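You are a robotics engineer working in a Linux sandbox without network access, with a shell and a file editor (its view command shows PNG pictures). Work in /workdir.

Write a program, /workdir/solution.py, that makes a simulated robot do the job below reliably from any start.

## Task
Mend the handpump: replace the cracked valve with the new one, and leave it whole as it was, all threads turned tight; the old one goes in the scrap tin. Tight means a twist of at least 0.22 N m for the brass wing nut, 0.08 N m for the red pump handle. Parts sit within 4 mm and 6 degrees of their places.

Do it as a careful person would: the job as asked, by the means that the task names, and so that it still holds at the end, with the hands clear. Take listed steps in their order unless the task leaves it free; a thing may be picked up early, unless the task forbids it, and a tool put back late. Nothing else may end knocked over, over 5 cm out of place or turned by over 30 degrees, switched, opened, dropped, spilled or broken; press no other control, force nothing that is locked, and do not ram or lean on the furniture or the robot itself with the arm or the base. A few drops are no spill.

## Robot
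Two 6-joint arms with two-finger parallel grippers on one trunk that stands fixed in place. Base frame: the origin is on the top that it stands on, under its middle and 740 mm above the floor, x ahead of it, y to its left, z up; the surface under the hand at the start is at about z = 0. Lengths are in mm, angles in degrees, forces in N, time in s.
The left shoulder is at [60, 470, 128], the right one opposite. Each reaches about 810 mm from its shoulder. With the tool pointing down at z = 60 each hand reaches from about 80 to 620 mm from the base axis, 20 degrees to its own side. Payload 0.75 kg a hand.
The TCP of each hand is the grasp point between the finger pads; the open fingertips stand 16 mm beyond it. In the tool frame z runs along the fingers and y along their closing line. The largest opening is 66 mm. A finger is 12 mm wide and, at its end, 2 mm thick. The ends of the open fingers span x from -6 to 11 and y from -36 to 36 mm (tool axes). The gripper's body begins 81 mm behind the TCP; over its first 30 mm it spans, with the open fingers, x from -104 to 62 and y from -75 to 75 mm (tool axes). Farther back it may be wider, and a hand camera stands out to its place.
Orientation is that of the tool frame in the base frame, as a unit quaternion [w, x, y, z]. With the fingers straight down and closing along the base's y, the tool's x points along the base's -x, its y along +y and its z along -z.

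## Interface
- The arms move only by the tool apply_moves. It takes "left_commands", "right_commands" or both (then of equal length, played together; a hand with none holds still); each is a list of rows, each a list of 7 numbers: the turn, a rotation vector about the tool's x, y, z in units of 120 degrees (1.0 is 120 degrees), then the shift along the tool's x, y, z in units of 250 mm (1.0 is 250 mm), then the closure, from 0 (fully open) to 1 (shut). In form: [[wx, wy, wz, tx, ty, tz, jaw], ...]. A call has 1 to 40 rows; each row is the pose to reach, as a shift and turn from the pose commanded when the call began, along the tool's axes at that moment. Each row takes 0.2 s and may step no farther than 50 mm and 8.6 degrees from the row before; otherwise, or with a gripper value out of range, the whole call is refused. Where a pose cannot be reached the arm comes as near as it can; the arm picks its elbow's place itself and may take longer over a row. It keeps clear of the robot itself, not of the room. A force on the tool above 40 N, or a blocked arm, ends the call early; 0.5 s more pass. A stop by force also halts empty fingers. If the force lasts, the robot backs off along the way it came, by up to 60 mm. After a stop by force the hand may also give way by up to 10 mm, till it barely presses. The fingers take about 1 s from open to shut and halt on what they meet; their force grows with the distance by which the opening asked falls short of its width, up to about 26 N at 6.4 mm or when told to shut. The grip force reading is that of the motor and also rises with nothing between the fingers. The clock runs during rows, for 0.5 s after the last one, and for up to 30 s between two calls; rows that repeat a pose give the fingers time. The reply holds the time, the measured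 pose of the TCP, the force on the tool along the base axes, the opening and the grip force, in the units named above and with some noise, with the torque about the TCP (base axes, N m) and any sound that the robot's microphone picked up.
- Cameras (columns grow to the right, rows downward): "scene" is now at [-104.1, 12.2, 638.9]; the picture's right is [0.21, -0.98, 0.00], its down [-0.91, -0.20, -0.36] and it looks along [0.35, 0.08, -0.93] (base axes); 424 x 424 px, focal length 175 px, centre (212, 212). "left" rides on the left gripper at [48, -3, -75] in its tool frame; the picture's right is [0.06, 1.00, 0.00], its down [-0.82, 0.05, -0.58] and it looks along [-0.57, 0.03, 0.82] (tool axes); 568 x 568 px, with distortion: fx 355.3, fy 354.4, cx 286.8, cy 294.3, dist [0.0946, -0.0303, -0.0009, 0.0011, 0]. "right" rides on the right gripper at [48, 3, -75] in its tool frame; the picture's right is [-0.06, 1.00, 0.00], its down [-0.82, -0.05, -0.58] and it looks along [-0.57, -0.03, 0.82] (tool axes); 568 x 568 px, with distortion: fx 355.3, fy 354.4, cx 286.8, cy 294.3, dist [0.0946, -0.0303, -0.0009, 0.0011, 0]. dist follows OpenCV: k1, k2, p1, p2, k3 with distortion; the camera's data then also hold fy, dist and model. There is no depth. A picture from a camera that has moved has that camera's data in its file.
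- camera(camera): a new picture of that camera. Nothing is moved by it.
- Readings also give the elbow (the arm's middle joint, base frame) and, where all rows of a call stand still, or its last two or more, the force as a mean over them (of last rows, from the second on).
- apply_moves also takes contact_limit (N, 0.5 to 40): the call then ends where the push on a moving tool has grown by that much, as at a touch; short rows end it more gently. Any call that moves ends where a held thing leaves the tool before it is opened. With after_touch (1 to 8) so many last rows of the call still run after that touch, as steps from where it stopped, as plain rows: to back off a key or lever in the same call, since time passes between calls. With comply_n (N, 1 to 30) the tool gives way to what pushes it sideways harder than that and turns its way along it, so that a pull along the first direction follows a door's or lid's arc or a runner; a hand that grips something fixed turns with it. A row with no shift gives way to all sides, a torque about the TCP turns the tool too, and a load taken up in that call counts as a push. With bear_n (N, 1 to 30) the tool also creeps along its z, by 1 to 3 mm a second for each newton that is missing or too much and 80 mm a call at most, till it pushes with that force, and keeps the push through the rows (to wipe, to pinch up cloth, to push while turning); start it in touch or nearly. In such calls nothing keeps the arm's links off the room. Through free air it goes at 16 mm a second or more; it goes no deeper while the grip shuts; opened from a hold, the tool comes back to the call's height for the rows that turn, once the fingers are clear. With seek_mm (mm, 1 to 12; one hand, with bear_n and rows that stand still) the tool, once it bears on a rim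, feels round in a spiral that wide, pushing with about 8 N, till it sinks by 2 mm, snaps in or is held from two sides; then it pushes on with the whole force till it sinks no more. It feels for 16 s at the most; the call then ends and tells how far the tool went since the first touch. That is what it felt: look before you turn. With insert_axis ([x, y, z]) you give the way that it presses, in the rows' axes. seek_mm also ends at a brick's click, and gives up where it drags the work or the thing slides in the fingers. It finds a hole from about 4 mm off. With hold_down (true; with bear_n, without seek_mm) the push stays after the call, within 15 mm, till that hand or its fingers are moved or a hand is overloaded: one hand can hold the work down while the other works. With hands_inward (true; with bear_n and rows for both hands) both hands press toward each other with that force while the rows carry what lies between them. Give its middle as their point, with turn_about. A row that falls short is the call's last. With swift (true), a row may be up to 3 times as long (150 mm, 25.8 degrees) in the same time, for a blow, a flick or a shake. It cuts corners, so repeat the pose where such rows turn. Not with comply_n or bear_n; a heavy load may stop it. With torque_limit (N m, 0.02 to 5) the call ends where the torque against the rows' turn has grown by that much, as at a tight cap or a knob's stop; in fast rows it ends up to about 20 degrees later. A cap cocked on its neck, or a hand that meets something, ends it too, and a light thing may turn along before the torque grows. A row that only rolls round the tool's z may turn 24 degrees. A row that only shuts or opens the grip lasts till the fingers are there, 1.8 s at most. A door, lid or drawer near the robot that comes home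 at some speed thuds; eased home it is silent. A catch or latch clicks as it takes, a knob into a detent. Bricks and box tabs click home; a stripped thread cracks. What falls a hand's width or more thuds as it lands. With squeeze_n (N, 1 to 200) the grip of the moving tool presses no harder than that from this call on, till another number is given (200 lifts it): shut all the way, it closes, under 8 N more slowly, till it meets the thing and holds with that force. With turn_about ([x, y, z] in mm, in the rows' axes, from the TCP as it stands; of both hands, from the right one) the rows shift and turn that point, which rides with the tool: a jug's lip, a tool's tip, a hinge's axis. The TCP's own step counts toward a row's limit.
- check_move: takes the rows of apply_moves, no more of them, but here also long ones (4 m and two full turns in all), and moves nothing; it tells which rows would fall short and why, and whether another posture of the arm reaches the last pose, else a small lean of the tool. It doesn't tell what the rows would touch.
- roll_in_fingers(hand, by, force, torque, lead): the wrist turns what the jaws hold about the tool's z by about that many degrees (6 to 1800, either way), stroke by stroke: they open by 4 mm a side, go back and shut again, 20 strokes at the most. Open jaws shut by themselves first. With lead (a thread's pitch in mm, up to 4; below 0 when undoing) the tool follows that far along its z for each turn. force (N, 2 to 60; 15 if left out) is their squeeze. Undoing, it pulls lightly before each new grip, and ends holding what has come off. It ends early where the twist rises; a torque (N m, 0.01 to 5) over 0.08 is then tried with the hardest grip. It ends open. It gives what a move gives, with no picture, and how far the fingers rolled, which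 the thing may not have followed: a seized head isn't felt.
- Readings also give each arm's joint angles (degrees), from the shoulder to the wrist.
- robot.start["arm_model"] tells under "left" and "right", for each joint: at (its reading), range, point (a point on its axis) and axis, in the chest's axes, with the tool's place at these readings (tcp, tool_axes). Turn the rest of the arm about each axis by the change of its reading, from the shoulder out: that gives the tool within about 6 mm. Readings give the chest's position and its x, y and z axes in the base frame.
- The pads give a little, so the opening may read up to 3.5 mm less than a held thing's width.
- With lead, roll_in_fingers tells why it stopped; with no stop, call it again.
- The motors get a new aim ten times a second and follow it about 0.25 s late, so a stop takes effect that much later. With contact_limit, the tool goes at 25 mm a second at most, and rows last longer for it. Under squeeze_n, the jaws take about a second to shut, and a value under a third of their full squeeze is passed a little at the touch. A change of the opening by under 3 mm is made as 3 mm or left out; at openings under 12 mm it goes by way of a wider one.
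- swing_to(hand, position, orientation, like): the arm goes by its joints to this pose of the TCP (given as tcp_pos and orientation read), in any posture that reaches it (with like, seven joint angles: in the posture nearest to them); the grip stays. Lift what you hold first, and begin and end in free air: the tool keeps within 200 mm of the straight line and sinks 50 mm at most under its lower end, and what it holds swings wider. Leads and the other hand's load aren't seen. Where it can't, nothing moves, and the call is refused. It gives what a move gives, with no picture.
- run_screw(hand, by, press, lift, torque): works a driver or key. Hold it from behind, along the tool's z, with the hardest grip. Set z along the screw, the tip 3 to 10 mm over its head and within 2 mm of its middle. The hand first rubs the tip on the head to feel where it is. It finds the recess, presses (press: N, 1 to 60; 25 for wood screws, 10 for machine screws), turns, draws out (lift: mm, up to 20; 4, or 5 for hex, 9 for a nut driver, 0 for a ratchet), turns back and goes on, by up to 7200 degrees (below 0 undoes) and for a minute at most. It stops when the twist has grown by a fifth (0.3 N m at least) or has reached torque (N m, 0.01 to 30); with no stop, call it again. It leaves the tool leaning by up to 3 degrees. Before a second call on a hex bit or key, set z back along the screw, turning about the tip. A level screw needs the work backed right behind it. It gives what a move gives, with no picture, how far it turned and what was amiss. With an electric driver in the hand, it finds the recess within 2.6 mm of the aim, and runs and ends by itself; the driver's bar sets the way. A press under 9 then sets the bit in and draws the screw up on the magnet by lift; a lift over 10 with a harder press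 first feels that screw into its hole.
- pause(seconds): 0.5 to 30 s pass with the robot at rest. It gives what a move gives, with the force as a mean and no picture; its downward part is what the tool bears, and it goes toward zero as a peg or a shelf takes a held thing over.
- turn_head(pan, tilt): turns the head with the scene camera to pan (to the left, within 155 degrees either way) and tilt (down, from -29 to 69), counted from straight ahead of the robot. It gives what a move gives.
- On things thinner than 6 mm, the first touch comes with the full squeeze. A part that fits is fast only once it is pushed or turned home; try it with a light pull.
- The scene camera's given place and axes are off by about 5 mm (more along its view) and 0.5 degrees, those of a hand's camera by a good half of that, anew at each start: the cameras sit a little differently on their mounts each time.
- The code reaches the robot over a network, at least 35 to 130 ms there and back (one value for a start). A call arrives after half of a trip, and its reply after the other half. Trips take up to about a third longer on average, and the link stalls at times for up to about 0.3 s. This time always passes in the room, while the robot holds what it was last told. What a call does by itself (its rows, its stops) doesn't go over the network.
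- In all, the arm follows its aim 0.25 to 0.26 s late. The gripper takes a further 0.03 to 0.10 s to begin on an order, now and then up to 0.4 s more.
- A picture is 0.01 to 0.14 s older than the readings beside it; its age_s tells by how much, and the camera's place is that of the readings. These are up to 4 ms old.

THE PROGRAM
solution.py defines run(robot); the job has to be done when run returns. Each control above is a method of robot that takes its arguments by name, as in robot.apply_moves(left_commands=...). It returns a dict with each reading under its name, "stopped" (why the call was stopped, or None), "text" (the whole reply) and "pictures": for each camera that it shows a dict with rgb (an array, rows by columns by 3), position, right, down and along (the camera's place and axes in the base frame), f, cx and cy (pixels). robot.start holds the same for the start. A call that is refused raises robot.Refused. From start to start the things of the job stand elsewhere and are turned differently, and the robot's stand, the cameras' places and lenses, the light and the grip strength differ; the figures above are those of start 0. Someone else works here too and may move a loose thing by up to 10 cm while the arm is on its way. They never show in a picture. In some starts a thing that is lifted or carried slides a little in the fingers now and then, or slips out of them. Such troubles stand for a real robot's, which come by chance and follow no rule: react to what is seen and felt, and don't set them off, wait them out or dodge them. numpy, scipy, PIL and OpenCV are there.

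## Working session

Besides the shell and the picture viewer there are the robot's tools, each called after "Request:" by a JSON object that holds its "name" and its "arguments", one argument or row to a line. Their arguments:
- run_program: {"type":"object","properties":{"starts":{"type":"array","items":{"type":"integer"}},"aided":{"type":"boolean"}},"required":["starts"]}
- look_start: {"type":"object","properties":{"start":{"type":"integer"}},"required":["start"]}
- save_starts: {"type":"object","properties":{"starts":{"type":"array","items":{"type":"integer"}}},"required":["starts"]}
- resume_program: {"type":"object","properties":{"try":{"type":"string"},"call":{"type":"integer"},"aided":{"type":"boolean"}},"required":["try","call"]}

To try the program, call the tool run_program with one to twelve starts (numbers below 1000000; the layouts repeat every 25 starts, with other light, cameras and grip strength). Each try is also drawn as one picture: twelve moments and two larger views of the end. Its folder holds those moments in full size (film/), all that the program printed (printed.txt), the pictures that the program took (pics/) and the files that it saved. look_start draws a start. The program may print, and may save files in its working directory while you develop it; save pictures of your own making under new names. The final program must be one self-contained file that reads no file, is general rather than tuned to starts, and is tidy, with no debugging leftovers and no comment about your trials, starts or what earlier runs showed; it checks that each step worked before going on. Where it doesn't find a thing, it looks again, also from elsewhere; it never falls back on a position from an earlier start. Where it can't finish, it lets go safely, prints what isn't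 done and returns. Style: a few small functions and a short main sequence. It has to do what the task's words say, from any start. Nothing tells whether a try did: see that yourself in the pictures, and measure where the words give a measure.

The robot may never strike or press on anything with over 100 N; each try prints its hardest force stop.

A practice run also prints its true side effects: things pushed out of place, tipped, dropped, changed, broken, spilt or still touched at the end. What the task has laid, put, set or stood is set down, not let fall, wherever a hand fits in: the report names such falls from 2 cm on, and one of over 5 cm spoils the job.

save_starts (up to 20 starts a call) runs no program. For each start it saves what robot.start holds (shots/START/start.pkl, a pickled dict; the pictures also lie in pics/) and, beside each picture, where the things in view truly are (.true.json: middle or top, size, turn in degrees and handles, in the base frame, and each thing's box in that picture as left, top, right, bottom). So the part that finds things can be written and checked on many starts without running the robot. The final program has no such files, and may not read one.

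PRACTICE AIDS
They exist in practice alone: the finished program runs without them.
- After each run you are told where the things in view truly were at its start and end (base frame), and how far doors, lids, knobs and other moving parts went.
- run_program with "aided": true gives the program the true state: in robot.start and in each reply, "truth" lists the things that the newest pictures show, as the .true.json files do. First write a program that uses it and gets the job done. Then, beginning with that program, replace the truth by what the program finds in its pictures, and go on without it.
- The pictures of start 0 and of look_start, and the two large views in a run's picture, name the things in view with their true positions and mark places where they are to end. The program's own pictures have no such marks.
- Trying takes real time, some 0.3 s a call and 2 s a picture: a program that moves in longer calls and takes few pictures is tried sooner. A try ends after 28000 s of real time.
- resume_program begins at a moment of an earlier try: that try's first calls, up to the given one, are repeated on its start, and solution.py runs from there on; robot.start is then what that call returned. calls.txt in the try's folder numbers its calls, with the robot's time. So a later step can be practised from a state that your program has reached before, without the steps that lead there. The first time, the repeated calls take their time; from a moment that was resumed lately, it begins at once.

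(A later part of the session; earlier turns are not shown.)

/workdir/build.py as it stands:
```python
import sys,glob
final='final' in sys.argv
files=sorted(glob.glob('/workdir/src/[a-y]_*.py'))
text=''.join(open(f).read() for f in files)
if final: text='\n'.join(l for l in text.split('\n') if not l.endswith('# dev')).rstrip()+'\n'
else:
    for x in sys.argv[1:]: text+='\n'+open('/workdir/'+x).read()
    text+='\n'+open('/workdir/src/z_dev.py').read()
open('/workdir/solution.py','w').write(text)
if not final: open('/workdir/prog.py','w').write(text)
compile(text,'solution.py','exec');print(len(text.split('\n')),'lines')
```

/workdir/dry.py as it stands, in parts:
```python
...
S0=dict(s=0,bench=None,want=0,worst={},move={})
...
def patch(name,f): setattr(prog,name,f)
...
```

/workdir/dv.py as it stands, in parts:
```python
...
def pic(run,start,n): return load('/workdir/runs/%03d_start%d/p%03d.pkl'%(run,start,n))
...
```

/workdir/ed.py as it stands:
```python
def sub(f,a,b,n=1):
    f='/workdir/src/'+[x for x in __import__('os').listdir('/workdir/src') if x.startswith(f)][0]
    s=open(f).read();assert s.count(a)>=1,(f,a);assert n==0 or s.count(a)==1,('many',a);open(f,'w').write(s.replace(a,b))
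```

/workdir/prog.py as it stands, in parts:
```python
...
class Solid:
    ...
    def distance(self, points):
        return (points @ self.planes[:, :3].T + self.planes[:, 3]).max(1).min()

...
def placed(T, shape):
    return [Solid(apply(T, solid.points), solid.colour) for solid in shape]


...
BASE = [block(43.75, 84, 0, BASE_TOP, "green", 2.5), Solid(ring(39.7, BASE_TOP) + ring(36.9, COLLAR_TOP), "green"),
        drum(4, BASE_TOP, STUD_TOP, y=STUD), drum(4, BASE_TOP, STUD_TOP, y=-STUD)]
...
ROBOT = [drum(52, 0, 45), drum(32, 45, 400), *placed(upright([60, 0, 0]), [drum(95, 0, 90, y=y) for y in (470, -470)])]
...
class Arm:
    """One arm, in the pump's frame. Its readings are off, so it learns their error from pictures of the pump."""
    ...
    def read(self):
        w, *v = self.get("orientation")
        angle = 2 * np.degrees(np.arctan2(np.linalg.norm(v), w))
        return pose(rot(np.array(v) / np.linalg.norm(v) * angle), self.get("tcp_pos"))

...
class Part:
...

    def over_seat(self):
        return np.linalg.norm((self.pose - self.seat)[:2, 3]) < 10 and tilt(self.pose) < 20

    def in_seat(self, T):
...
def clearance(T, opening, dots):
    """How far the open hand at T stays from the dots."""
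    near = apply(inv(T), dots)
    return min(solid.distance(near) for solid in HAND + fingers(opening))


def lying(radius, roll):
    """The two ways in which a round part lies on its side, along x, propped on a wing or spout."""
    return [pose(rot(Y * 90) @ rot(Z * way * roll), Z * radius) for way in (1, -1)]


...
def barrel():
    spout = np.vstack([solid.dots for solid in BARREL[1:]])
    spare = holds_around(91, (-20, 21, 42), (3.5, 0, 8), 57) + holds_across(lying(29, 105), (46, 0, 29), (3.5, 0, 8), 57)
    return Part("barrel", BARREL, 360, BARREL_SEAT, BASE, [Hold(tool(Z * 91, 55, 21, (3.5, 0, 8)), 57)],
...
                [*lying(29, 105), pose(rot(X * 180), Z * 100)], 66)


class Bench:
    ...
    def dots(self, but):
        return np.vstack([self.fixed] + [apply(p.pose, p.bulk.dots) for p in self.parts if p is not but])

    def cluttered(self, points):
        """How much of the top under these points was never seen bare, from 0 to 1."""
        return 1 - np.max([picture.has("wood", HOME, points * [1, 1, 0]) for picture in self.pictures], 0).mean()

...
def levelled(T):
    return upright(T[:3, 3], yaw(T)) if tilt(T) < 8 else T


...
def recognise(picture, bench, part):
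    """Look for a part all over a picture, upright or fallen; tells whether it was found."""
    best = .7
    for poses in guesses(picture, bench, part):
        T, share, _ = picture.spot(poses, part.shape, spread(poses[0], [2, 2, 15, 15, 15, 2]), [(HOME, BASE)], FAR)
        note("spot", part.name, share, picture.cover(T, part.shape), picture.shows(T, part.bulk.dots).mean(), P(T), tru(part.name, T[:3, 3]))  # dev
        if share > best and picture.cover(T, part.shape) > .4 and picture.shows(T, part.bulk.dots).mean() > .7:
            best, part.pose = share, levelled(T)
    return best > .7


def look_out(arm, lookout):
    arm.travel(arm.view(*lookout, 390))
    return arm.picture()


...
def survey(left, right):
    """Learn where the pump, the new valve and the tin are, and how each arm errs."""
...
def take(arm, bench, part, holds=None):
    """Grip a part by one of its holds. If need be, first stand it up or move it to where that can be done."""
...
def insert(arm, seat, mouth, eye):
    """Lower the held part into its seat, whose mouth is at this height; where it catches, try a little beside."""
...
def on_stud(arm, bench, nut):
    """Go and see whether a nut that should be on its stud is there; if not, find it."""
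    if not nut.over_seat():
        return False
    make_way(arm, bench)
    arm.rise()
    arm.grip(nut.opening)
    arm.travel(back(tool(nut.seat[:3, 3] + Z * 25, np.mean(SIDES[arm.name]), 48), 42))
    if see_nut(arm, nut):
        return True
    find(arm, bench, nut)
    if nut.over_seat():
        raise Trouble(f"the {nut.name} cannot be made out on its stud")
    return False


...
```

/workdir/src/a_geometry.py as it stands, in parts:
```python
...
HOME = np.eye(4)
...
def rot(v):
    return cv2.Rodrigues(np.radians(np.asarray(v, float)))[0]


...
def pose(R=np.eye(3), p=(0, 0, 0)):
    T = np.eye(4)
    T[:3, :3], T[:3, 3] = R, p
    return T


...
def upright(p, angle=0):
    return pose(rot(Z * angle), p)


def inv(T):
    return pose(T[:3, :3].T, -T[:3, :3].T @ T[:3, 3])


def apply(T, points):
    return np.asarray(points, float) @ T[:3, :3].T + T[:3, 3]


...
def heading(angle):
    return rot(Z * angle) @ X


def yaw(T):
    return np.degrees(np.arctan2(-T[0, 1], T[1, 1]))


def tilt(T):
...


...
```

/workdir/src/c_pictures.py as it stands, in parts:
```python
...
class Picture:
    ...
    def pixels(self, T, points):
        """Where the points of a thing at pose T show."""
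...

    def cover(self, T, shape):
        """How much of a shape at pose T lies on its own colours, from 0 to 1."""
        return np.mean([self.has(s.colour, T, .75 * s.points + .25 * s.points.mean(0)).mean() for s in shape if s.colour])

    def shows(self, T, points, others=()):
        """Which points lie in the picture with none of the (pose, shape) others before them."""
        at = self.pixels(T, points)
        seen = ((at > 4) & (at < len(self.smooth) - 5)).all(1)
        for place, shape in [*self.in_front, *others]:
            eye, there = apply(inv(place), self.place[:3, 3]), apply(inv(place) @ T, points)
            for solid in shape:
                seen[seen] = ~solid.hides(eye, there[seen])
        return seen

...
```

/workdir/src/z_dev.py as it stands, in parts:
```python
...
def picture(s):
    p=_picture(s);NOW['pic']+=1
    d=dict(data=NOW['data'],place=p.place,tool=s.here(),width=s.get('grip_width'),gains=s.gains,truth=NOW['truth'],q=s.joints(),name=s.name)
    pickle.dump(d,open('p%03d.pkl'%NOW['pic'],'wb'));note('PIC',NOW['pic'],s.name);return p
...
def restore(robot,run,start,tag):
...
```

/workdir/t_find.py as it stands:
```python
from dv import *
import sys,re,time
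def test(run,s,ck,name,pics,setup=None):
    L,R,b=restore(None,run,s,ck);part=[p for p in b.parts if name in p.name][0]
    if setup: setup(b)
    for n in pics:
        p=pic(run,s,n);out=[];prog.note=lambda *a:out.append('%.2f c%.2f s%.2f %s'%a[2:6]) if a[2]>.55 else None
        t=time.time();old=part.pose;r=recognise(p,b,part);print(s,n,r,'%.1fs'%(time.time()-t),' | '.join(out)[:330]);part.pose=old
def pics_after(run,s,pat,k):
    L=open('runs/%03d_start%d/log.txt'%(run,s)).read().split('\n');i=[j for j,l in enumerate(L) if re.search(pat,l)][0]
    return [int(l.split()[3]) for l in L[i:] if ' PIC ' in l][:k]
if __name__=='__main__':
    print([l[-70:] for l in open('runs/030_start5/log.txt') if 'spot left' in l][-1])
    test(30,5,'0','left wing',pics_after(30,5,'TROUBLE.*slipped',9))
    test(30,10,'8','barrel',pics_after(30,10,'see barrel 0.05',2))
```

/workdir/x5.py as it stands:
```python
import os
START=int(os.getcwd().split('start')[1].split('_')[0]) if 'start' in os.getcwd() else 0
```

```bash
cd /workdir && python3 - <<'E'
import sys;sys.path.insert(0,'/workdir')
from ed import sub
s=open('/workdir/src/c_pictures.py').read()
a=s.index('    def cover(self');b=s.index('    def shows(self')
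s=s[:a]+'''    def cover(self, T, shape):
        """How many more pixels of a shape at pose T have its own colours than not."""
        lead = 0
        for colour in {solid.colour for solid in shape} - {""}:
            inside = np.zeros(self.masks[colour].shape, np.uint8)
            for solid in shape:
                if solid.colour == colour:
                    cv2.fillConvexPoly(inside, cv2.convexHull(np.int32(self.pixels(T, solid.points).clip(-999, 1999).round())), 1)
            lead += cv2.countNonZero(inside) * (2 * cv2.mean(self.masks[colour], inside)[0] - 1)
        return lead

'''+s[b:]
open('/workdir/src/c_pictures.py','w').write(s)
sub('f','''    best = .7
''','''    best = 0
''')
sub('f','''        if share > best and picture.cover(T, part.shape) > .4 and picture.shows(T, part.bulk.dots).mean() > .7:
            best, part.pose = share, levelled(T)
    return best > .7''','''        if share > .65 and share * picture.cover(T, part.shape) > best and picture.shows(T, part.bulk.dots).mean() > .7:
            best, part.pose = share * picture.cover(T, part.shape), levelled(T)
    return best > 0''')
E
python3 build.py x5.py; sed -i 's/c%.2f s%.2f/c%.0f s%.1f/' t_find.py; python3 t_find.py | cut -c1-260
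cat > t_find2.py <<'E'
from t_find import *
for s in (0,2,3,5,9,10,13,21):
    L=open('runs/030_start%d/log.txt'%s).read().split('CHECKPOINT 0')[0].split('\n');pics=[(int(l.split()[3]),l.split()[4]) for l in L if ' PIC ' in l]
    Lf,R,b=restore(None,30,s,'0')
    for part,ns in ((b.new,[n for n,a in pics if a=='left'][-6:]),(b.tin,[n for n,a in pics if a=='right'][-5:])):
        true=part.pose;row=[]
        for n in ns:
            part.pose=part.seat;log=[];prog.note=lambda *a:log.append(a)
            r=recognise(pic(30,s,n),b,part);near=[a for a in log if np.linalg.norm(np.array([float(v) for v in a[5][2:].split(']')[0].split()])[:2]-true[:2,3])<10]
            a=max(near,key=lambda a:a[2]) if near else None
            row.append(('%.0fmm'%np.linalg.norm((part.pose-true)[:3,3]) if r else '-')+('(%.2f,%.0f,%.1f)'%a[2:5] if a else ''))
        part.pose=true;print(s,part.name[:5],' '.join(row))
E
python3 t_find2.py
```

```text
1392 lines
8.2 tilt 0.0) TRUE[nut [-72, 268, 9] yaw 28.0 tilt 90 z [-7.0, 24.0]]

5 52 True 0.7s 0.86 c5511 s1.0 ([-66.6 257.4   8.7] yaw 118.5 tilt 89.8)
5 53 True 1.0s 0.64 c149 s1.0 ([-75.5 262.2   0. ] yaw 30.3 tilt 0.0) | 0.76 c326 s1.0 ([-69.4 257.4   9. ] yaw 113.1 tilt 89.9) | 0.69 c122 s1.0 ([-63.5 259.7   8.9] yaw 120.1 tilt 89.9)
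5 54 False 0.5s 
5 55 False 0.3s 0.58 c433 s0.9 ([-97.4 141.8   9. ] yaw 164.1 tilt 90.0)
5 56 True 0.5s 0.69 c1006 s1.0 ([-66.3 258.2   9.1] yaw 118.6 tilt 89.8)
5 57 False 0.1s 
5 58 False 0.0s 
5 59 True 0.6s 0.78 c5872 s1.0 ([-66.8 257.7   8.5] yaw 117.7 tilt 90.2)
5 60 True 1.0s 0.57 c143 s1.0 ([-71.2 262.8  -0. ] yaw 43.4 tilt 0.0) | 0.84 c340 s1.0 ([-66.5 257.8   9. ] yaw 117.8 tilt 89.9) | 0.62 c139 s1.0 ([-63.6 259.2   9. ] yaw 121.3 tilt 89.9)
10 129 True 2.4s 0.77 c381 s0.7 ([ 5.7 12.3  1.7] yaw -86.2 tilt 0.9) | 0.77 c4908 s1.0 ([  94.1 -227.    -0.9] yaw -29.9 tilt 0.1) | 0.82 c-5279 s0.4 ([99.3 48.4 28.3] yaw -100.6 tilt 89.2) | 0.72 c166 s0.7 ([  7.2  12.9 101.6] yaw 92.2 tilt 179.1) | 0.89 c42
10 130 True 2.1s 0.78 c4756 s1.0 ([  94.8 -227.3   -0.6] yaw -29.3 tilt 0.3) | 0.91 c4126 s1.0 ([  94.5 -226.6   99.4] yaw -103.1 tilt 179.6)
0 new v 0mm(0.95,911,1.0) 1mm(0.94,1745,0.8) 1mm(0.84,1490,1.0) 1mm(0.94,1440,1.0) 2mm(0.94,1064,1.0) -
0 scrap 2mm(0.90,8264,1.0) - - 2mm(0.81,7905,1.0) 2mm(0.96,7447,0.8)
2 new v 0mm(0.97,1360,1.0) - 1mm(0.96,1623,0.8) 2mm(0.94,1544,0.9) 1mm(0.92,1528,1.0) -
2 scrap 2mm(0.93,13436,0.9) -(1.00,3521,0.3) - 2mm(0.92,18299,1.0) 2mm(0.96,11278,1.0)
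3 new v 0mm(0.97,960,1.0) - 2mm(0.93,2053,1.0) -(0.93,138,0.5) 1mm(0.92,1020,1.0) -
3 scrap 2mm(0.92,12961,1.0) - - 3mm(0.91,14430,1.0) 1mm(0.99,10734,0.8)
5 new v 0mm(0.94,1405,1.0) - 2mm(0.93,1827,0.8) 2mm(0.92,1566,1.0) 1mm(0.96,1637,1.0) -
5 scrap 1mm(0.98,9432,1.0) - - 2mm(0.88,8547,1.0) -(0.97,4361,0.7)
9 new v 0mm(0.92,1601,1.0) - 0mm(0.95,3223,1.0) - 1mm(0.96,1541,1.0) -
9 scrap 1mm(0.94,8955,1.0) - - 2mm(0.94,8408,1.0) 1mm(0.88,7972,0.8)
10 new v 0mm(0.86,1641,1.0) -(0.94,442,0.6) 1mm(0.85,2360,1.0) 1mm(0.94,1479,1.0) -(0.85,1321,0.6) -
10 scrap 2mm(0.93,9082,1.0) - - 2mm(0.94,8715,1.0) 1mm(0.98,5983,0.7)
13 new v 0mm(0.96,1271,1.0) - 1mm(0.99,1573,1.0) 1mm(0.94,1233,1.0) - -
13 scrap 2mm(0.93,10003,1.0) - - 2mm(0.91,11117,1.0) 2mm(0.93,9138,1.0)
21 new v 0mm(0.94,1054,1.0) 2mm(0.94,1906,1.0) 1mm(0.98,2507,1.0) 0mm(0.93,1513,1.0) 1mm(0.89,1367,1.0) -
21 scrap 3mm(0.85,15053,1.0) -(0.91,3379,0.4) -(0.90,5280,0.3) 2mm(0.94,18636,1.0) 2mm(0.87,11937,1.0)
```

```bash
cd /workdir && python3 - <<'E'
import sys;sys.path.insert(0,'/workdir')
from ed import sub
sub('e','''                [hold for hold in spare if clearance(hold.pose, 66, spout) > 0],
                [*lying(29, 105), pose(rot(X * 180), Z * 100)], 66)''','''                [hold for hold in spare if clearance(hold.pose, 66, spout) > 0], lying(29, 105), 66)''')
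sub('f','''        if share > .65 and share * picture.cover(T, part.shape) > best and picture.shows(T, part.bulk.dots).mean() > .7:
            best, part.pose = share * picture.cover(T, part.shape), levelled(T)
''','''        possible = part.over_seat(T) or min(solid.distance(apply(T, part.bulk.dots)) for solid in BASE[:2]) > -4
        if possible and share > .65 and picture.cover(T, part.shape) > best and picture.shows(T, part.bulk.dots).mean() > .7:
            best, part.pose = picture.cover(T, part.shape), levelled(T)
''')
sub('e','''    def over_seat(self):
        return np.linalg.norm((self.pose - self.seat)[:2, 3]) < 10 and tilt(self.pose) < 20
''','''    def over_seat(self, T):
        return np.linalg.norm((T - self.seat)[:2, 3]) < 10 and T[2, 3] > self.seat[2, 3] - 6 and tilt(T) < 20
''')
sub('h','nut.over_seat()','nut.over_seat(nut.pose)',0)
E
python3 build.py x5.py; python3 t_find.py | cut -c1-60 | tail -3
cat > t_plan.py <<'E'
# planner on displaced / fallen parts (kinematic)
import sys,time
from dry import *
rng=np.random.default_rng(int(sys.argv[2]));what=sys.argv[1];N=int(sys.argv[3])
log=[];patch('note',lambda *a:log.append('%s%s:%.0f'%(a[2][0],'>' if a[4] else '!',a[3])+'(%s)'%re.sub(r'p\[.*\] side | lean','',a[5])) if a[0]=='take' else log.append('@%s t%s(%s)'%(re.sub(r'\. +',',',a[3][2:].split(']')[0].strip())[:-3],a[3].split('tilt ')[1][:-3],re.sub(r'p\[.*\] side | lean','',a[4]))) if a[0]=='place' else None)
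for i in range(N):
    s=int(rng.integers(25));S0.update(s=s,bench=None,arms=[],rows=0)
    L,R=Arm(Rb,'left'),Arm(Rb,'right');b=prog.survey(L,R)
    b.nuts['left'].pose=upright([40,135,0],100);b.nuts['right'].pose=upright([300,-250,0],-90);b.piston.pose=upright([270,-380,0],25);b.old.pose=b.tin.pose
    b.barrel.pose=upright([45,-150,0],-35)
    part,arm={'barrel':(b.barrel,L),'valve':(b.new,L),'nutL':(b.nuts['left'],L),'nutR':(b.nuts['right'],R),'piston':(b.piston,R)}[what.rstrip('_')]
    home=part.pose
    while True:
        rest=part.rests[1+int(rng.integers(2))] if what[-1]=='_' else HOME
        T=upright(home[:3,3]+heading(rng.uniform(0,360))*rng.uniform(40,100),rng.uniform(0,360) if what[-1]=='_' else yaw(home)+rng.uniform(-30,30))@rest
        if part.bulk.distance(apply(inv(T),b.dots(part)))>8 and b.cluttered(apply(T,part.bulk.dots))<.01 and min(x.distance(T[None,:3,3]+Z*5) for x in [*placed(pose(p=-O),ROBOT),*BASE,*placed(b.tin.pose,[b.tin.bulk])])>10: break
    part.pose=T;log.clear();t=time.time()
    try: prog.take(arm,b,part);r='ok'
    except Trouble as e: r='FAIL '+str(e)[:22]
    print(s,T[:2,3].astype(int),'%4.0f'%np.degrees(np.arctan2(T[1,2],T[0,2])) if what[-1]=='_' else '',r,'%.0fs'%(time.time()-t),' '.join(log)[:150])
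for (tag,k),v in S0['worst'].items():
    if v[0]<3 and 'look_out' not in tag: print(tag,'|',k,'%.0f'%v[0],'s%d'%v[1],*v[2:])
E
(python3 t_plan.py valve 1 16 > /tmp/a.txt 2>&1 &  python3 t_plan.py barrel 1 14 > /tmp/b.txt 2>&1; wait); cat /tmp/a.txt; echo; cat /tmp/b.txt
```

```text
1392 lines
5 60 True 1.0s 0.57 c143 s1.0 ([-71.2 262.8  -0. ] yaw 43.4 
10 129 True 1.9s 0.77 c381 s0.7 ([ 5.7 12.3  1.7] yaw -86.2 
10 130 True 1.5s 0.78 c4756 s1.0 ([  94.8 -227.3   -0.6] yaw
11 [ 79 243]  ok 0s l!:20(67 27)
12 [ 62 226]  ok 0s l!:20(60 27)
6 [-14 166]  ok 0s l!:21(85 27)
10 [-86  98]  ok 9s l>:19(67 47) @215,-130 t0(140 47) l!:19(150 27)
3 [-137  236]  ok 9s l>:13(-26 56) @20,210 t0(40 56) l!:20(40 27)
7 [ 47 251]  ok 0s l!:20(-15 27)
1 [95 -1]  ok 0s l!:20(77 27)
7 [ 83 281]  ok 0s l!:16(41 27)
7 [-30 137]  ok 0s l!:20(37 27)
2 [-93 123]  ok 9s l>:22(62 42) @195,-158 t0(120 42) l!:20(140 27)
21 [ 47 208]  ok 0s l!:18(81 27)
11 [-13 227]  ok 0s l!:21(-30 27)
14 [-91 153]  ok 0s l!:21(39 27)
12 [121  92]  ok 0s l!:21(137 27)
21 [ -8 130]  ok 0s l!:15(25 27)
4 [160 -66]  ok 0s l!:20(133 27)
l bring/travel/fol new valve | leaf -19 s10 [211, -126, 143] 
l put/set_down/fol new valve | leaf -8 s10 [211, -126, 32] 
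l set_down/lower/fol new valve | leaf -10 s10 [211, -126, 24] 
l pick_up/rise/fol new valve | leaf -20 s10 [211, -126, 128] 
l pick_up/travel/fol new valve | leaf -8 s10 [213, -129, 129] 

11 [  91 -164]  ok 0s l!:20(47 21)
12 [ 124 -105]  ok 0s l!:20(42 21)
21 [  -5 -215]  ok 6s l>:20(45 42) @195,-158 t0(150 42) l!:20(145 21)
21 [  78 -242]  ok 5s l>:21(94 42) @195,-158 t0(150 42) l!:19(55 21)
1 [  96 -190]  ok 6s l>:21(100 42) @20,210 t0(70 42) l!:20(-5 21)
12 [ 124 -137]  ok 0s l!:20(45 21)
23 [ 104 -202]  ok 6s l>:21(110 42) @-10,165 t0(100 42) l!:21(-5 21)
20 [  51 -202]  ok 0s l!:20(40 21)
7 [  67 -194]  ok 5s l>:20(78 21) @195,-158 t0(150 21) l!:19(85 21)
1 [   4 -127]  ok 0s l!:-4(28 21)
19 [  32 -228]  ok 6s l>:21(71 42) @20,210 t0(80 42) l!:18(25 21)
9 [  97 -207]  ok 5s l>:21(104 42) @20,210 t0(120 42) l!:21(55 21)
6 [  -4 -164]  ok 4s l>:20(5 42) @140,-40 t0(100 42) l!:18(145 21)
8 [  10 -207]  ok 5s l>:20(45 48) @215,-130 t0(135 48) l!:19(115 21)
l close_on/close_on/fol barrel | studs -1 s1 [4, -128, 107] 
```

```bash
cd /workdir && ls && wc -l src/*.py
```

```text
__pycache__
bak
build.py
core.py
core_old.py
d0.py
dev.py
dry.py
dv.py
ed.py
ev.py
lg
old
parts.py
pics
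pl.py
plan1.py
plan2.py
plan3.py
plan4.py
plan5.py
prog.py
runs
s1.py
s2.py
s3.py
s4.py
s5.py
s6.py
s7.py
see.py
shapefit.py
sheet.py
shots
solution.py
src
start0
t2.py
t5.py
t6.py
t7.py
t8.py
t_find.py
t_find2.py
t_plan.py
t_z.py
t_z2.py
v
vis.py
world.py
x0.py
x1.py
x2.py
x4.py
x5.py
x6.py
  109 src/a_geometry.py
   82 src/b_shapes.py
  143 src/c_pictures.py
  234 src/d_arm.py
  100 src/e_parts.py
  138 src/f_looking.py
  201 src/g_handling.py
  146 src/h_nuts.py
  168 src/i_job.py
   66 src/z_dev.py
 1387 total
```

```bash
cd /workdir && cat src/a_geometry.py src/b_shapes.py src/c_pictures.py
```

```text
from contextlib import suppress
from dataclasses import dataclass
from functools import lru_cache

import cv2
import numpy as np
from scipy.spatial import ConvexHull

X, Y, Z = np.eye(3)
HOME = np.eye(4)


class Trouble(Exception):
    """A step that could not be done."""


class Slipped(Trouble):
    """What a hand held has left it."""


# ---------------------------------------------------------------- geometry (mm, degrees)

def rot(v):
    return cv2.Rodrigues(np.radians(np.asarray(v, float)))[0]


def rotvec(R):
    if np.trace(R) > 2.9999:
        return np.degrees([R[2, 1] - R[1, 2], R[0, 2] - R[2, 0], R[1, 0] - R[0, 1]]) / 2
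    return np.degrees(cv2.Rodrigues(np.ascontiguousarray(R))[0].ravel())


def pose(R=np.eye(3), p=(0, 0, 0)):
    T = np.eye(4)
    T[:3, :3], T[:3, 3] = R, p
    return T


def frame(axes, p):
    u, _, v = np.linalg.svd(np.transpose(axes))
    return pose(u @ v, p)


def upright(p, angle=0):
    return pose(rot(Z * angle), p)


def inv(T):
    return pose(T[:3, :3].T, -T[:3, :3].T @ T[:3, 3])


def apply(T, points):
    return np.asarray(points, float) @ T[:3, :3].T + T[:3, 3]


def nudge(x):
    """The pose of a rotation vector and a shift."""
    return pose(rot(x[:3]), x[3:])


def gap(A, B):
    """The nudge that takes pose A to pose B, in A's axes."""
    D = inv(A) @ B
    return np.r_[rotvec(D[:3, :3]), D[:3, 3]]


def carry(T):
    """The matrix that takes a nudge of frame T into the axes that T is given in."""
    R = T[:3, :3]
    return np.block([[R, 0 * R], [np.radians(np.cross(T[:3, 3], R.T).T), R]])


def shift(T, d):
    return pose(p=d) @ T


def turn(T, angle, centre):
    """T turned about the vertical through centre."""
    R = rot(Z * angle)
    return pose(R, centre - R @ centre) @ T


def heading(angle):
    return rot(Z * angle) @ X


def yaw(T):
    return np.degrees(np.arctan2(-T[0, 1], T[1, 1]))


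def tilt(T):
    return np.degrees(np.arccos(np.clip(T[2, 2], -1, 1)))


def wrap(angle, period=360):
    return (angle + period / 2) % period - period / 2


def between(A, B, mm, deg):
    g = gap(A, B)
    n = int(max(1, np.ceil(np.linalg.norm(g[3:]) / mm), np.ceil(np.linalg.norm(g[:3]) / deg)))
    return [A @ nudge(g * i / n) for i in range(1, n + 1)]


def tool(p, side, lean, pad=(0, 0, 0)):
    """Tool pose with its point pad at p, the wrist leaning toward the azimuth side."""
    return pose(rot(Z * side) @ rot(Y * lean) @ np.diag([1., -1, -1]), p) @ pose(p=np.negative(pad))


# ---------------------------------------------------------------- shapes

class Solid:
    """A convex body: its faces, and its edges with the two faces that meet at each."""

    def __init__(self, points, colour=""):
        hull = ConvexHull(points)
        self.points, self.colour = hull.points[hull.vertices], colour
        self.planes = np.unique(hull.equations.round(4), axis=0)
        i, k = np.nonzero(hull.neighbors > np.arange(len(hull.neighbors))[:, None])
        faces = hull.equations[np.c_[i, hull.neighbors[i, k]]]
        ends = hull.points[hull.simplices[i[:, None], (k[:, None] + [1, 2]) % 3]]
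        flatness = (faces[:, 0, :3] * faces[:, 1, :3]).sum(1)
        edge = flatness < .9999
        self.ends, self.faces, self.sharp = ends[edge], faces[edge], flatness[edge] < .5
        self.dots = np.vstack([np.linspace(a, b, 2 + int(np.linalg.norm(b - a) / 8)) for a, b in self.ends])

    def distance(self, points):
        return (points @ self.planes[:, :3].T + self.planes[:, 3]).max(1).min()

    def hides(self, eye, points):
        height, rate = self.planes @ np.r_[eye, 1] + .3, (points - eye) @ self.planes[:, :3].T
        meet = -height / np.where(rate == 0, 1e-9, rate)
        enter, leave = np.where(rate < 0, meet, 0).max(1), np.where(rate < 0, 1, meet).min(1)
        return np.maximum(enter, 0) < np.minimum(leave, 1)


def ring(r, z, x=0, y=0, slant=0, n=40):
    return [[x, y, z] + rot(Y * slant) @ heading(360 * i / n) * r for i in range(n)]


def drum(r, low, high, colour="", y=0):
    return Solid([p for z in (low, high) for p in ring(r, z, y=y, n=40 if r > 12 else 24)], colour)


def block(x, y, low, high, colour="", r=0.):
    """A box of half sizes x and y, its edges rounded by r."""
    ball = np.array([rot(Z * a) @ rot(-Y * b) @ X for a in (0, 30, 60, 90) for b in (0, 30, 60, 90)])
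    corner = [x - r, y - r, (high - low) / 2 - r] + r * ball
    return Solid(np.vstack([corner * [i, j, k] for i in (-1, 1) for j in (-1, 1) for k in (-1, 1)])
                 + Z * (low + high) / 2, colour)


def placed(T, shape):
    return [Solid(apply(T, solid.points), solid.colour) for solid in shape]


def box(xs, ys, zs):
    return Solid([[x, y, z] for x in xs for y in ys for z in zs])


@lru_cache
def fingers(width):
    sections = ((18, (-3.5, 10.5), (-.5, 4)), (-48, (-26, 26), (4, 27)))
    return [Solid([[x, s * (width / 2 + y), z] for z, xs, ys in sections for x in xs for y in ys]) for s in (-1, 1)]


HAND = [box((-22, 22), (-75, 75), (-105, -74)), box((35, 62), (-20, 20), (-100, -73)),
        box((-104, -40), (-35, 35), (-150, -93)), box((-35, 35), (-30, 30), (-240, -105))]

# Each part has its origin under its middle. The pump's frame has the studs along y and x away from the robot.
STUD, STUD_TOP, BASE_TOP, COLLAR_TOP, PLATE_TOP, HEAD, PITCH = 60, 156.5, 10.7, 40.5, 147, 24, 1.25
BASE = [block(43.75, 84, 0, BASE_TOP, "green", 2.5), Solid(ring(39.7, BASE_TOP) + ring(36.9, COLLAR_TOP), "green"),
        drum(4, BASE_TOP, STUD_TOP, y=STUD), drum(4, BASE_TOP, STUD_TOP, y=-STUD)]
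BENDS = [ring(10.6, z, x, slant=a, n=16) for x, z, a in
         ((-27, 75.2, 90), (-47.6, 75.2, 90), (-59.2, 72.3, 47), (-70.6, 56, 34))]
BARREL = [drum(29, 0, 100, "green")] + [Solid(a + b, "green") for a, b in zip(BENDS, BENDS[1:])]
PLATE = [block(29, 75, 0, 12, "steel")]
HOLES = [drum(5, 11.9, 12, y=y) for y in (STUD, -STUD)]
PISTON = [drum(23, 0, HEAD), drum(5, HEAD, 150), drum(9, 150, 163, "red"), block(9, 36, 162.5, 177, "red", 4)]
WING = (8.5, 1.3), (12.3, 1.3), (19.5, 12.3), (19.6, 20.3), (17.4, 22.5), (13.3, 21.9), (8.5, 11.7)
NUT = [drum(9, 0, 12, "brass")] + [Solid([[s * r, y, z] for r, z in WING for y in (-1.7, 1.7)], "brass") for s in (-1, 1)]
KNOB = ring(10.8, 5.2) + ring(10.8, 20.2) + ring(10, 21)
VALVE, OLD_VALVE = [drum(27.8, .9, 5.2, "orange"), Solid(KNOB, "brass")], [drum(27.8, .9, 5.2), Solid(KNOB, "patina")]
TIN = [Solid([p for x in (-48, 48) for y in (-48, 48) for z in (29.5, 30) for p in ring(12, z, x, y, n=16)], "steel")]
VALVE_SEAT, BARREL_SEAT, PLATE_SEAT, PISTON_SEAT = (upright(Z * z) for z in (30, 35, 135, 51))
BODY = BASE + placed(BARREL_SEAT, BARREL[:1])
SHELL = BODY + placed(PLATE_SEAT, [Solid(PLATE[0].points)])
PUMP = SHELL + placed(PISTON_SEAT, PISTON[1:]) + [drum(9, PLATE_TOP, PLATE_TOP + 12, "brass", y) for y in (STUD, -STUD)]

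ROBOT = [drum(52, 0, 45), drum(32, 45, 400), *placed(upright([60, 0, 0]), [drum(95, 0, 90, y=y) for y in (470, -470)])]

# ---------------------------------------------------------------- pictures

# Hue, its spread, and the least and most saturation.
HUES = {"green": (135, 42, .2, 1), "red": (0, 12, .45, 1), "brass": (34, 21, .5, 1), "orange": (24, 13, .5, 1),
        "patina": (120, 35, .13, .45), "wood": (40, 18, .15, .5), "steel": (0, 181, 0, .15)}
NEAR, FAR = (20, 12, 8), (45, 30, 20, 12, 8)  # how many pixels off a fit looks for a colour's edge, step by step


def balance(rgb):
    """Channel gains that give the wooden top, which fills much of this picture, its own colour."""
    hue, purity, value = cv2.split(cv2.cvtColor(rgb.astype(np.float32), cv2.COLOR_RGB2HSV))
    wood = rgb[(hue > 15) & (hue < 75) & (purity > .1) & (purity < .45) & (value > np.median(value))]
    return np.float32([1.12, 1.01, .8] / np.median(wood / wood.mean(1, keepdims=True), 0))


class Picture:
    def __init__(self, data, place, in_front, gains):
        self.place, self.in_front = place, in_front
        self.focus, self.centre = np.array([data["f"], data["fy"]]), np.array([data["cx"], data["cy"]])
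        self.dist = np.array(data["dist"], float)
        self.smooth = cv2.GaussianBlur(data["rgb"].astype(np.float32) * gains, (0, 0), .7)
        hue, purity, value = cv2.split(cv2.cvtColor(self.smooth + 3, cv2.COLOR_RGB2HSV))
        masks = {name: (np.abs(wrap(hue - h)) < spread) & (least <= purity) & (purity <= most)
                 for name, (h, spread, least, most) in HUES.items()}
        masks["steel"] &= value > .35 * np.median(value)
        masks["wood"] |= data["rgb"].max(2) > 250
        self.masks = {name: cv2.GaussianBlur(np.float32(mask), (0, 0), 1.5) for name, mask in masks.items()}

    def pixels(self, T, points):
        """Where the points of a thing at pose T show."""
        p = apply(inv(self.place) @ T, points)
        x, y = np.moveaxis(p[..., :2] / np.maximum(p[..., 2:], 1), -1, 0)
        k1, k2, p1, p2, k3 = self.dist
        r = np.minimum(x * x + y * y, 1.8)
        g = 1 + r * (k1 + r * (k2 + r * k3))
        return np.stack([x * g + 2 * p1 * x * y + p2 * (r + 2 * x * x),
                         y * g + 2 * p2 * x * y + p1 * (r + 2 * y * y)], -1) * self.focus + self.centre

    def blobs(self, colour, height, least, most):
        """Where patches of a colour lie if they are at this height; least and most bound their area in mm²."""
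        _, _, stats, middles = cv2.connectedComponentsWithStats(np.uint8(self.masks[colour] > .5))
        K = np.array([[self.focus[0], 0, self.centre[0]], [0, self.focus[1], self.centre[1]], [0, 0, 1]])
        rays = np.c_[cv2.undistortPoints(middles[:, None], K, self.dist)[:, 0], np.ones(len(middles))] @ self.place[:3, :3].T
        depth = (height - self.place[2, 3]) / rays[:, 2]
        area = stats[:, 4] * (depth / self.focus[0]) ** 2
        return [self.place[:3, 3] + rays[i] * depth[i] for i in np.argsort(-area)
                if i and 0 < depth[i] < 800 and least < area[i] < most]

    def has(self, colour, T, points):
        return cv2.remap(self.masks[colour], np.float32([self.pixels(T, points)]), None, cv2.INTER_LINEAR)[0]

    def cover(self, T, shape):
        """How many more pixels of a shape at pose T have its own colours than not."""
        lead = 0
        for colour in {solid.colour for solid in shape} - {""}:
            inside = np.zeros(self.masks[colour].shape, np.uint8)
            for solid in shape:
                if solid.colour == colour:
                    cv2.fillConvexPoly(inside, cv2.convexHull(np.int32(self.pixels(T, solid.points).clip(-999, 1999).round())), 1)
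            lead += cv2.countNonZero(inside) * (2 * cv2.mean(self.masks[colour], inside)[0] - 1)
        return lead

    def shows(self, T, points, others=()):
        """Which points lie in the picture with none of the (pose, shape) others before them."""
        at = self.pixels(T, points)
        seen = ((at > 4) & (at < len(self.smooth) - 5)).all(1)
        for place, shape in [*self.in_front, *others]:
            eye, there = apply(inv(place), self.place[:3, 3]), apply(inv(place) @ T, points)
            for solid in shape:
                seen[seen] = ~solid.hides(eye, there[seen])
        return seen

    def outline(self, T, shape, others, step=4):
        """Points on a shape's visible edges, their outward normals in the picture and the colour inside."""
        eye, points, normals, colours = apply(inv(T), self.place[:3, 3]), [], [], []
        for solid in shape:
            front = solid.faces @ np.r_[eye, 1] > 0
            rim = front[:, 0] != front[:, 1]
            use = rim | front[:, 0] & solid.sharp
            ends, at = solid.ends[use], self.pixels(T, solid.ends[use])
            length = np.cumsum(np.r_[0, np.linalg.norm(at[:, 1] - at[:, 0], axis=1).clip(1e-3, 600)])
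            i, part = np.divmod(np.interp(np.arange(step / 2, length[-1], step), length, range(len(length))), 1)
            i = i.astype(int)
            along = ends[i, 1] - ends[i, 0]
            p = ends[i, 0] + along * part[:, None]
            normal = (self.pixels(T, p + along * .01) - self.pixels(T, p))[:, ::-1] * [1, -1]
            outward = (normal * (self.pixels(T, p) - self.pixels(T, solid.points.mean(0)))).sum(1)
            points.append(p)
            normals.append(normal * (np.sign(outward) / (np.linalg.norm(normal, axis=1) + 1e-12))[:, None])
            colours.append(np.where(rim[use][i], solid.colour, ""))
        points, normals, colours = map(np.concatenate, (points, normals, colours))
        seen = self.shows(T, points, [(T, shape), *others])
        return points[seen], normals[seen], colours[seen]

    def edges(self, at, normals, reach, colours=None):
        """How far along each normal the picture has an edge (given colours: where that colour ends)."""
        steps = np.arange(-reach - 1, reach + 1.1, .5 if colours is None else 1)
        line = at[:, None] + normals[:, None] * steps[:, None]

        def sample(image, rows):
            return sum(cv2.remap(image, np.float32(line + k * normals[:, None, ::-1] * [1, -1])[rows], None,
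                                 cv2.INTER_LINEAR, borderMode=cv2.BORDER_REPLICATE) for k in (-1.5, 0, 1.5)) / 3

        if colours is None:
            profile = sample(self.smooth, slice(None))
            slope = np.linalg.norm(profile[:, 2:] - profile[:, :-2], axis=2)
        else:
            slope = np.zeros((len(at), len(steps) - 2))
            for colour in set(colours) - {""}:
                profile = sample(self.masks[colour], colours == colour)
                slope[colours == colour] = 25 * (profile[:, :-2] - profile[:, 2:]).clip(0)
        before, middle, after, steps = slope[:, :-2], slope[:, 1:-1], slope[:, 2:], steps[2:-2]
        peak = middle * (middle >= after) * (middle > before)
        best = np.arange(len(at)), np.argmax(np.sqrt(peak) * np.exp(-.75 * (steps / reach) ** 2), 1)
        fine = (before - after)[best] / np.minimum((before + after - 2 * middle)[best], -1e-6) / 2
        return np.where(peak[best] > 4, steps[best[1]] + fine * (steps[1] - steps[0]), np.nan)

    def fit(self, T, shape, doubt, others=(), rough=()):
        """Lay a shape on its edges, starting at pose T, which may be off by doubt (a nudge or its covariance).

        Gives the pose, the share of the shape's edges that were found, and the covariance that they alone leave."""
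        start, prior = T, np.linalg.inv(doubt if np.ndim(doubt) == 2 else np.diag(np.square(doubt)))
        for i, reach in enumerate([*rough, 6, 4, 3, 2, 2]):
            points, normals, colours = self.outline(T, shape, others)
            if len(points) < 10:
                return start, 0, None
            at, step = self.pixels(T, points), np.zeros(6)
            miss = np.nan_to_num(self.edges(at, normals, reach, colours if i < len(rough) else None), nan=1e3)
            J = np.stack([((self.pixels(T @ nudge(e), points) - at) * normals).sum(1) * 1e3 for e in np.eye(6) * 1e-3], 1)
            for k in range(6):
                weight = 1 / (1 + ((miss - J @ step) / (reach / min(k + 1, 4))) ** 2) ** 2 / (2 + reach ** 2 / 4)
                firm = J.T @ (J * weight[:, None])
                step = np.linalg.solve(firm + prior, J.T @ (weight * miss) - prior @ gap(start, T))
            T = T @ nudge(step)
        return T, (np.abs(miss - J @ step) < 1).sum() / max(len(miss), 30), np.linalg.inv(firm + 1e-6 * np.eye(6))

    def spot(self, guesses, shape, doubt, others=(), rough=NEAR):
        """The best fit that starts from one of the guesses that lie best on the shape's colours."""
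        best = sorted(guesses, key=lambda T: -self.cover(T, shape))[:3] if len(guesses) > 3 else guesses
        return max((self.fit(T, shape, doubt, others, r) for T in best for r in ((), rough)),
                   key=lambda found: found[1], default=(HOME, 0, None))
```

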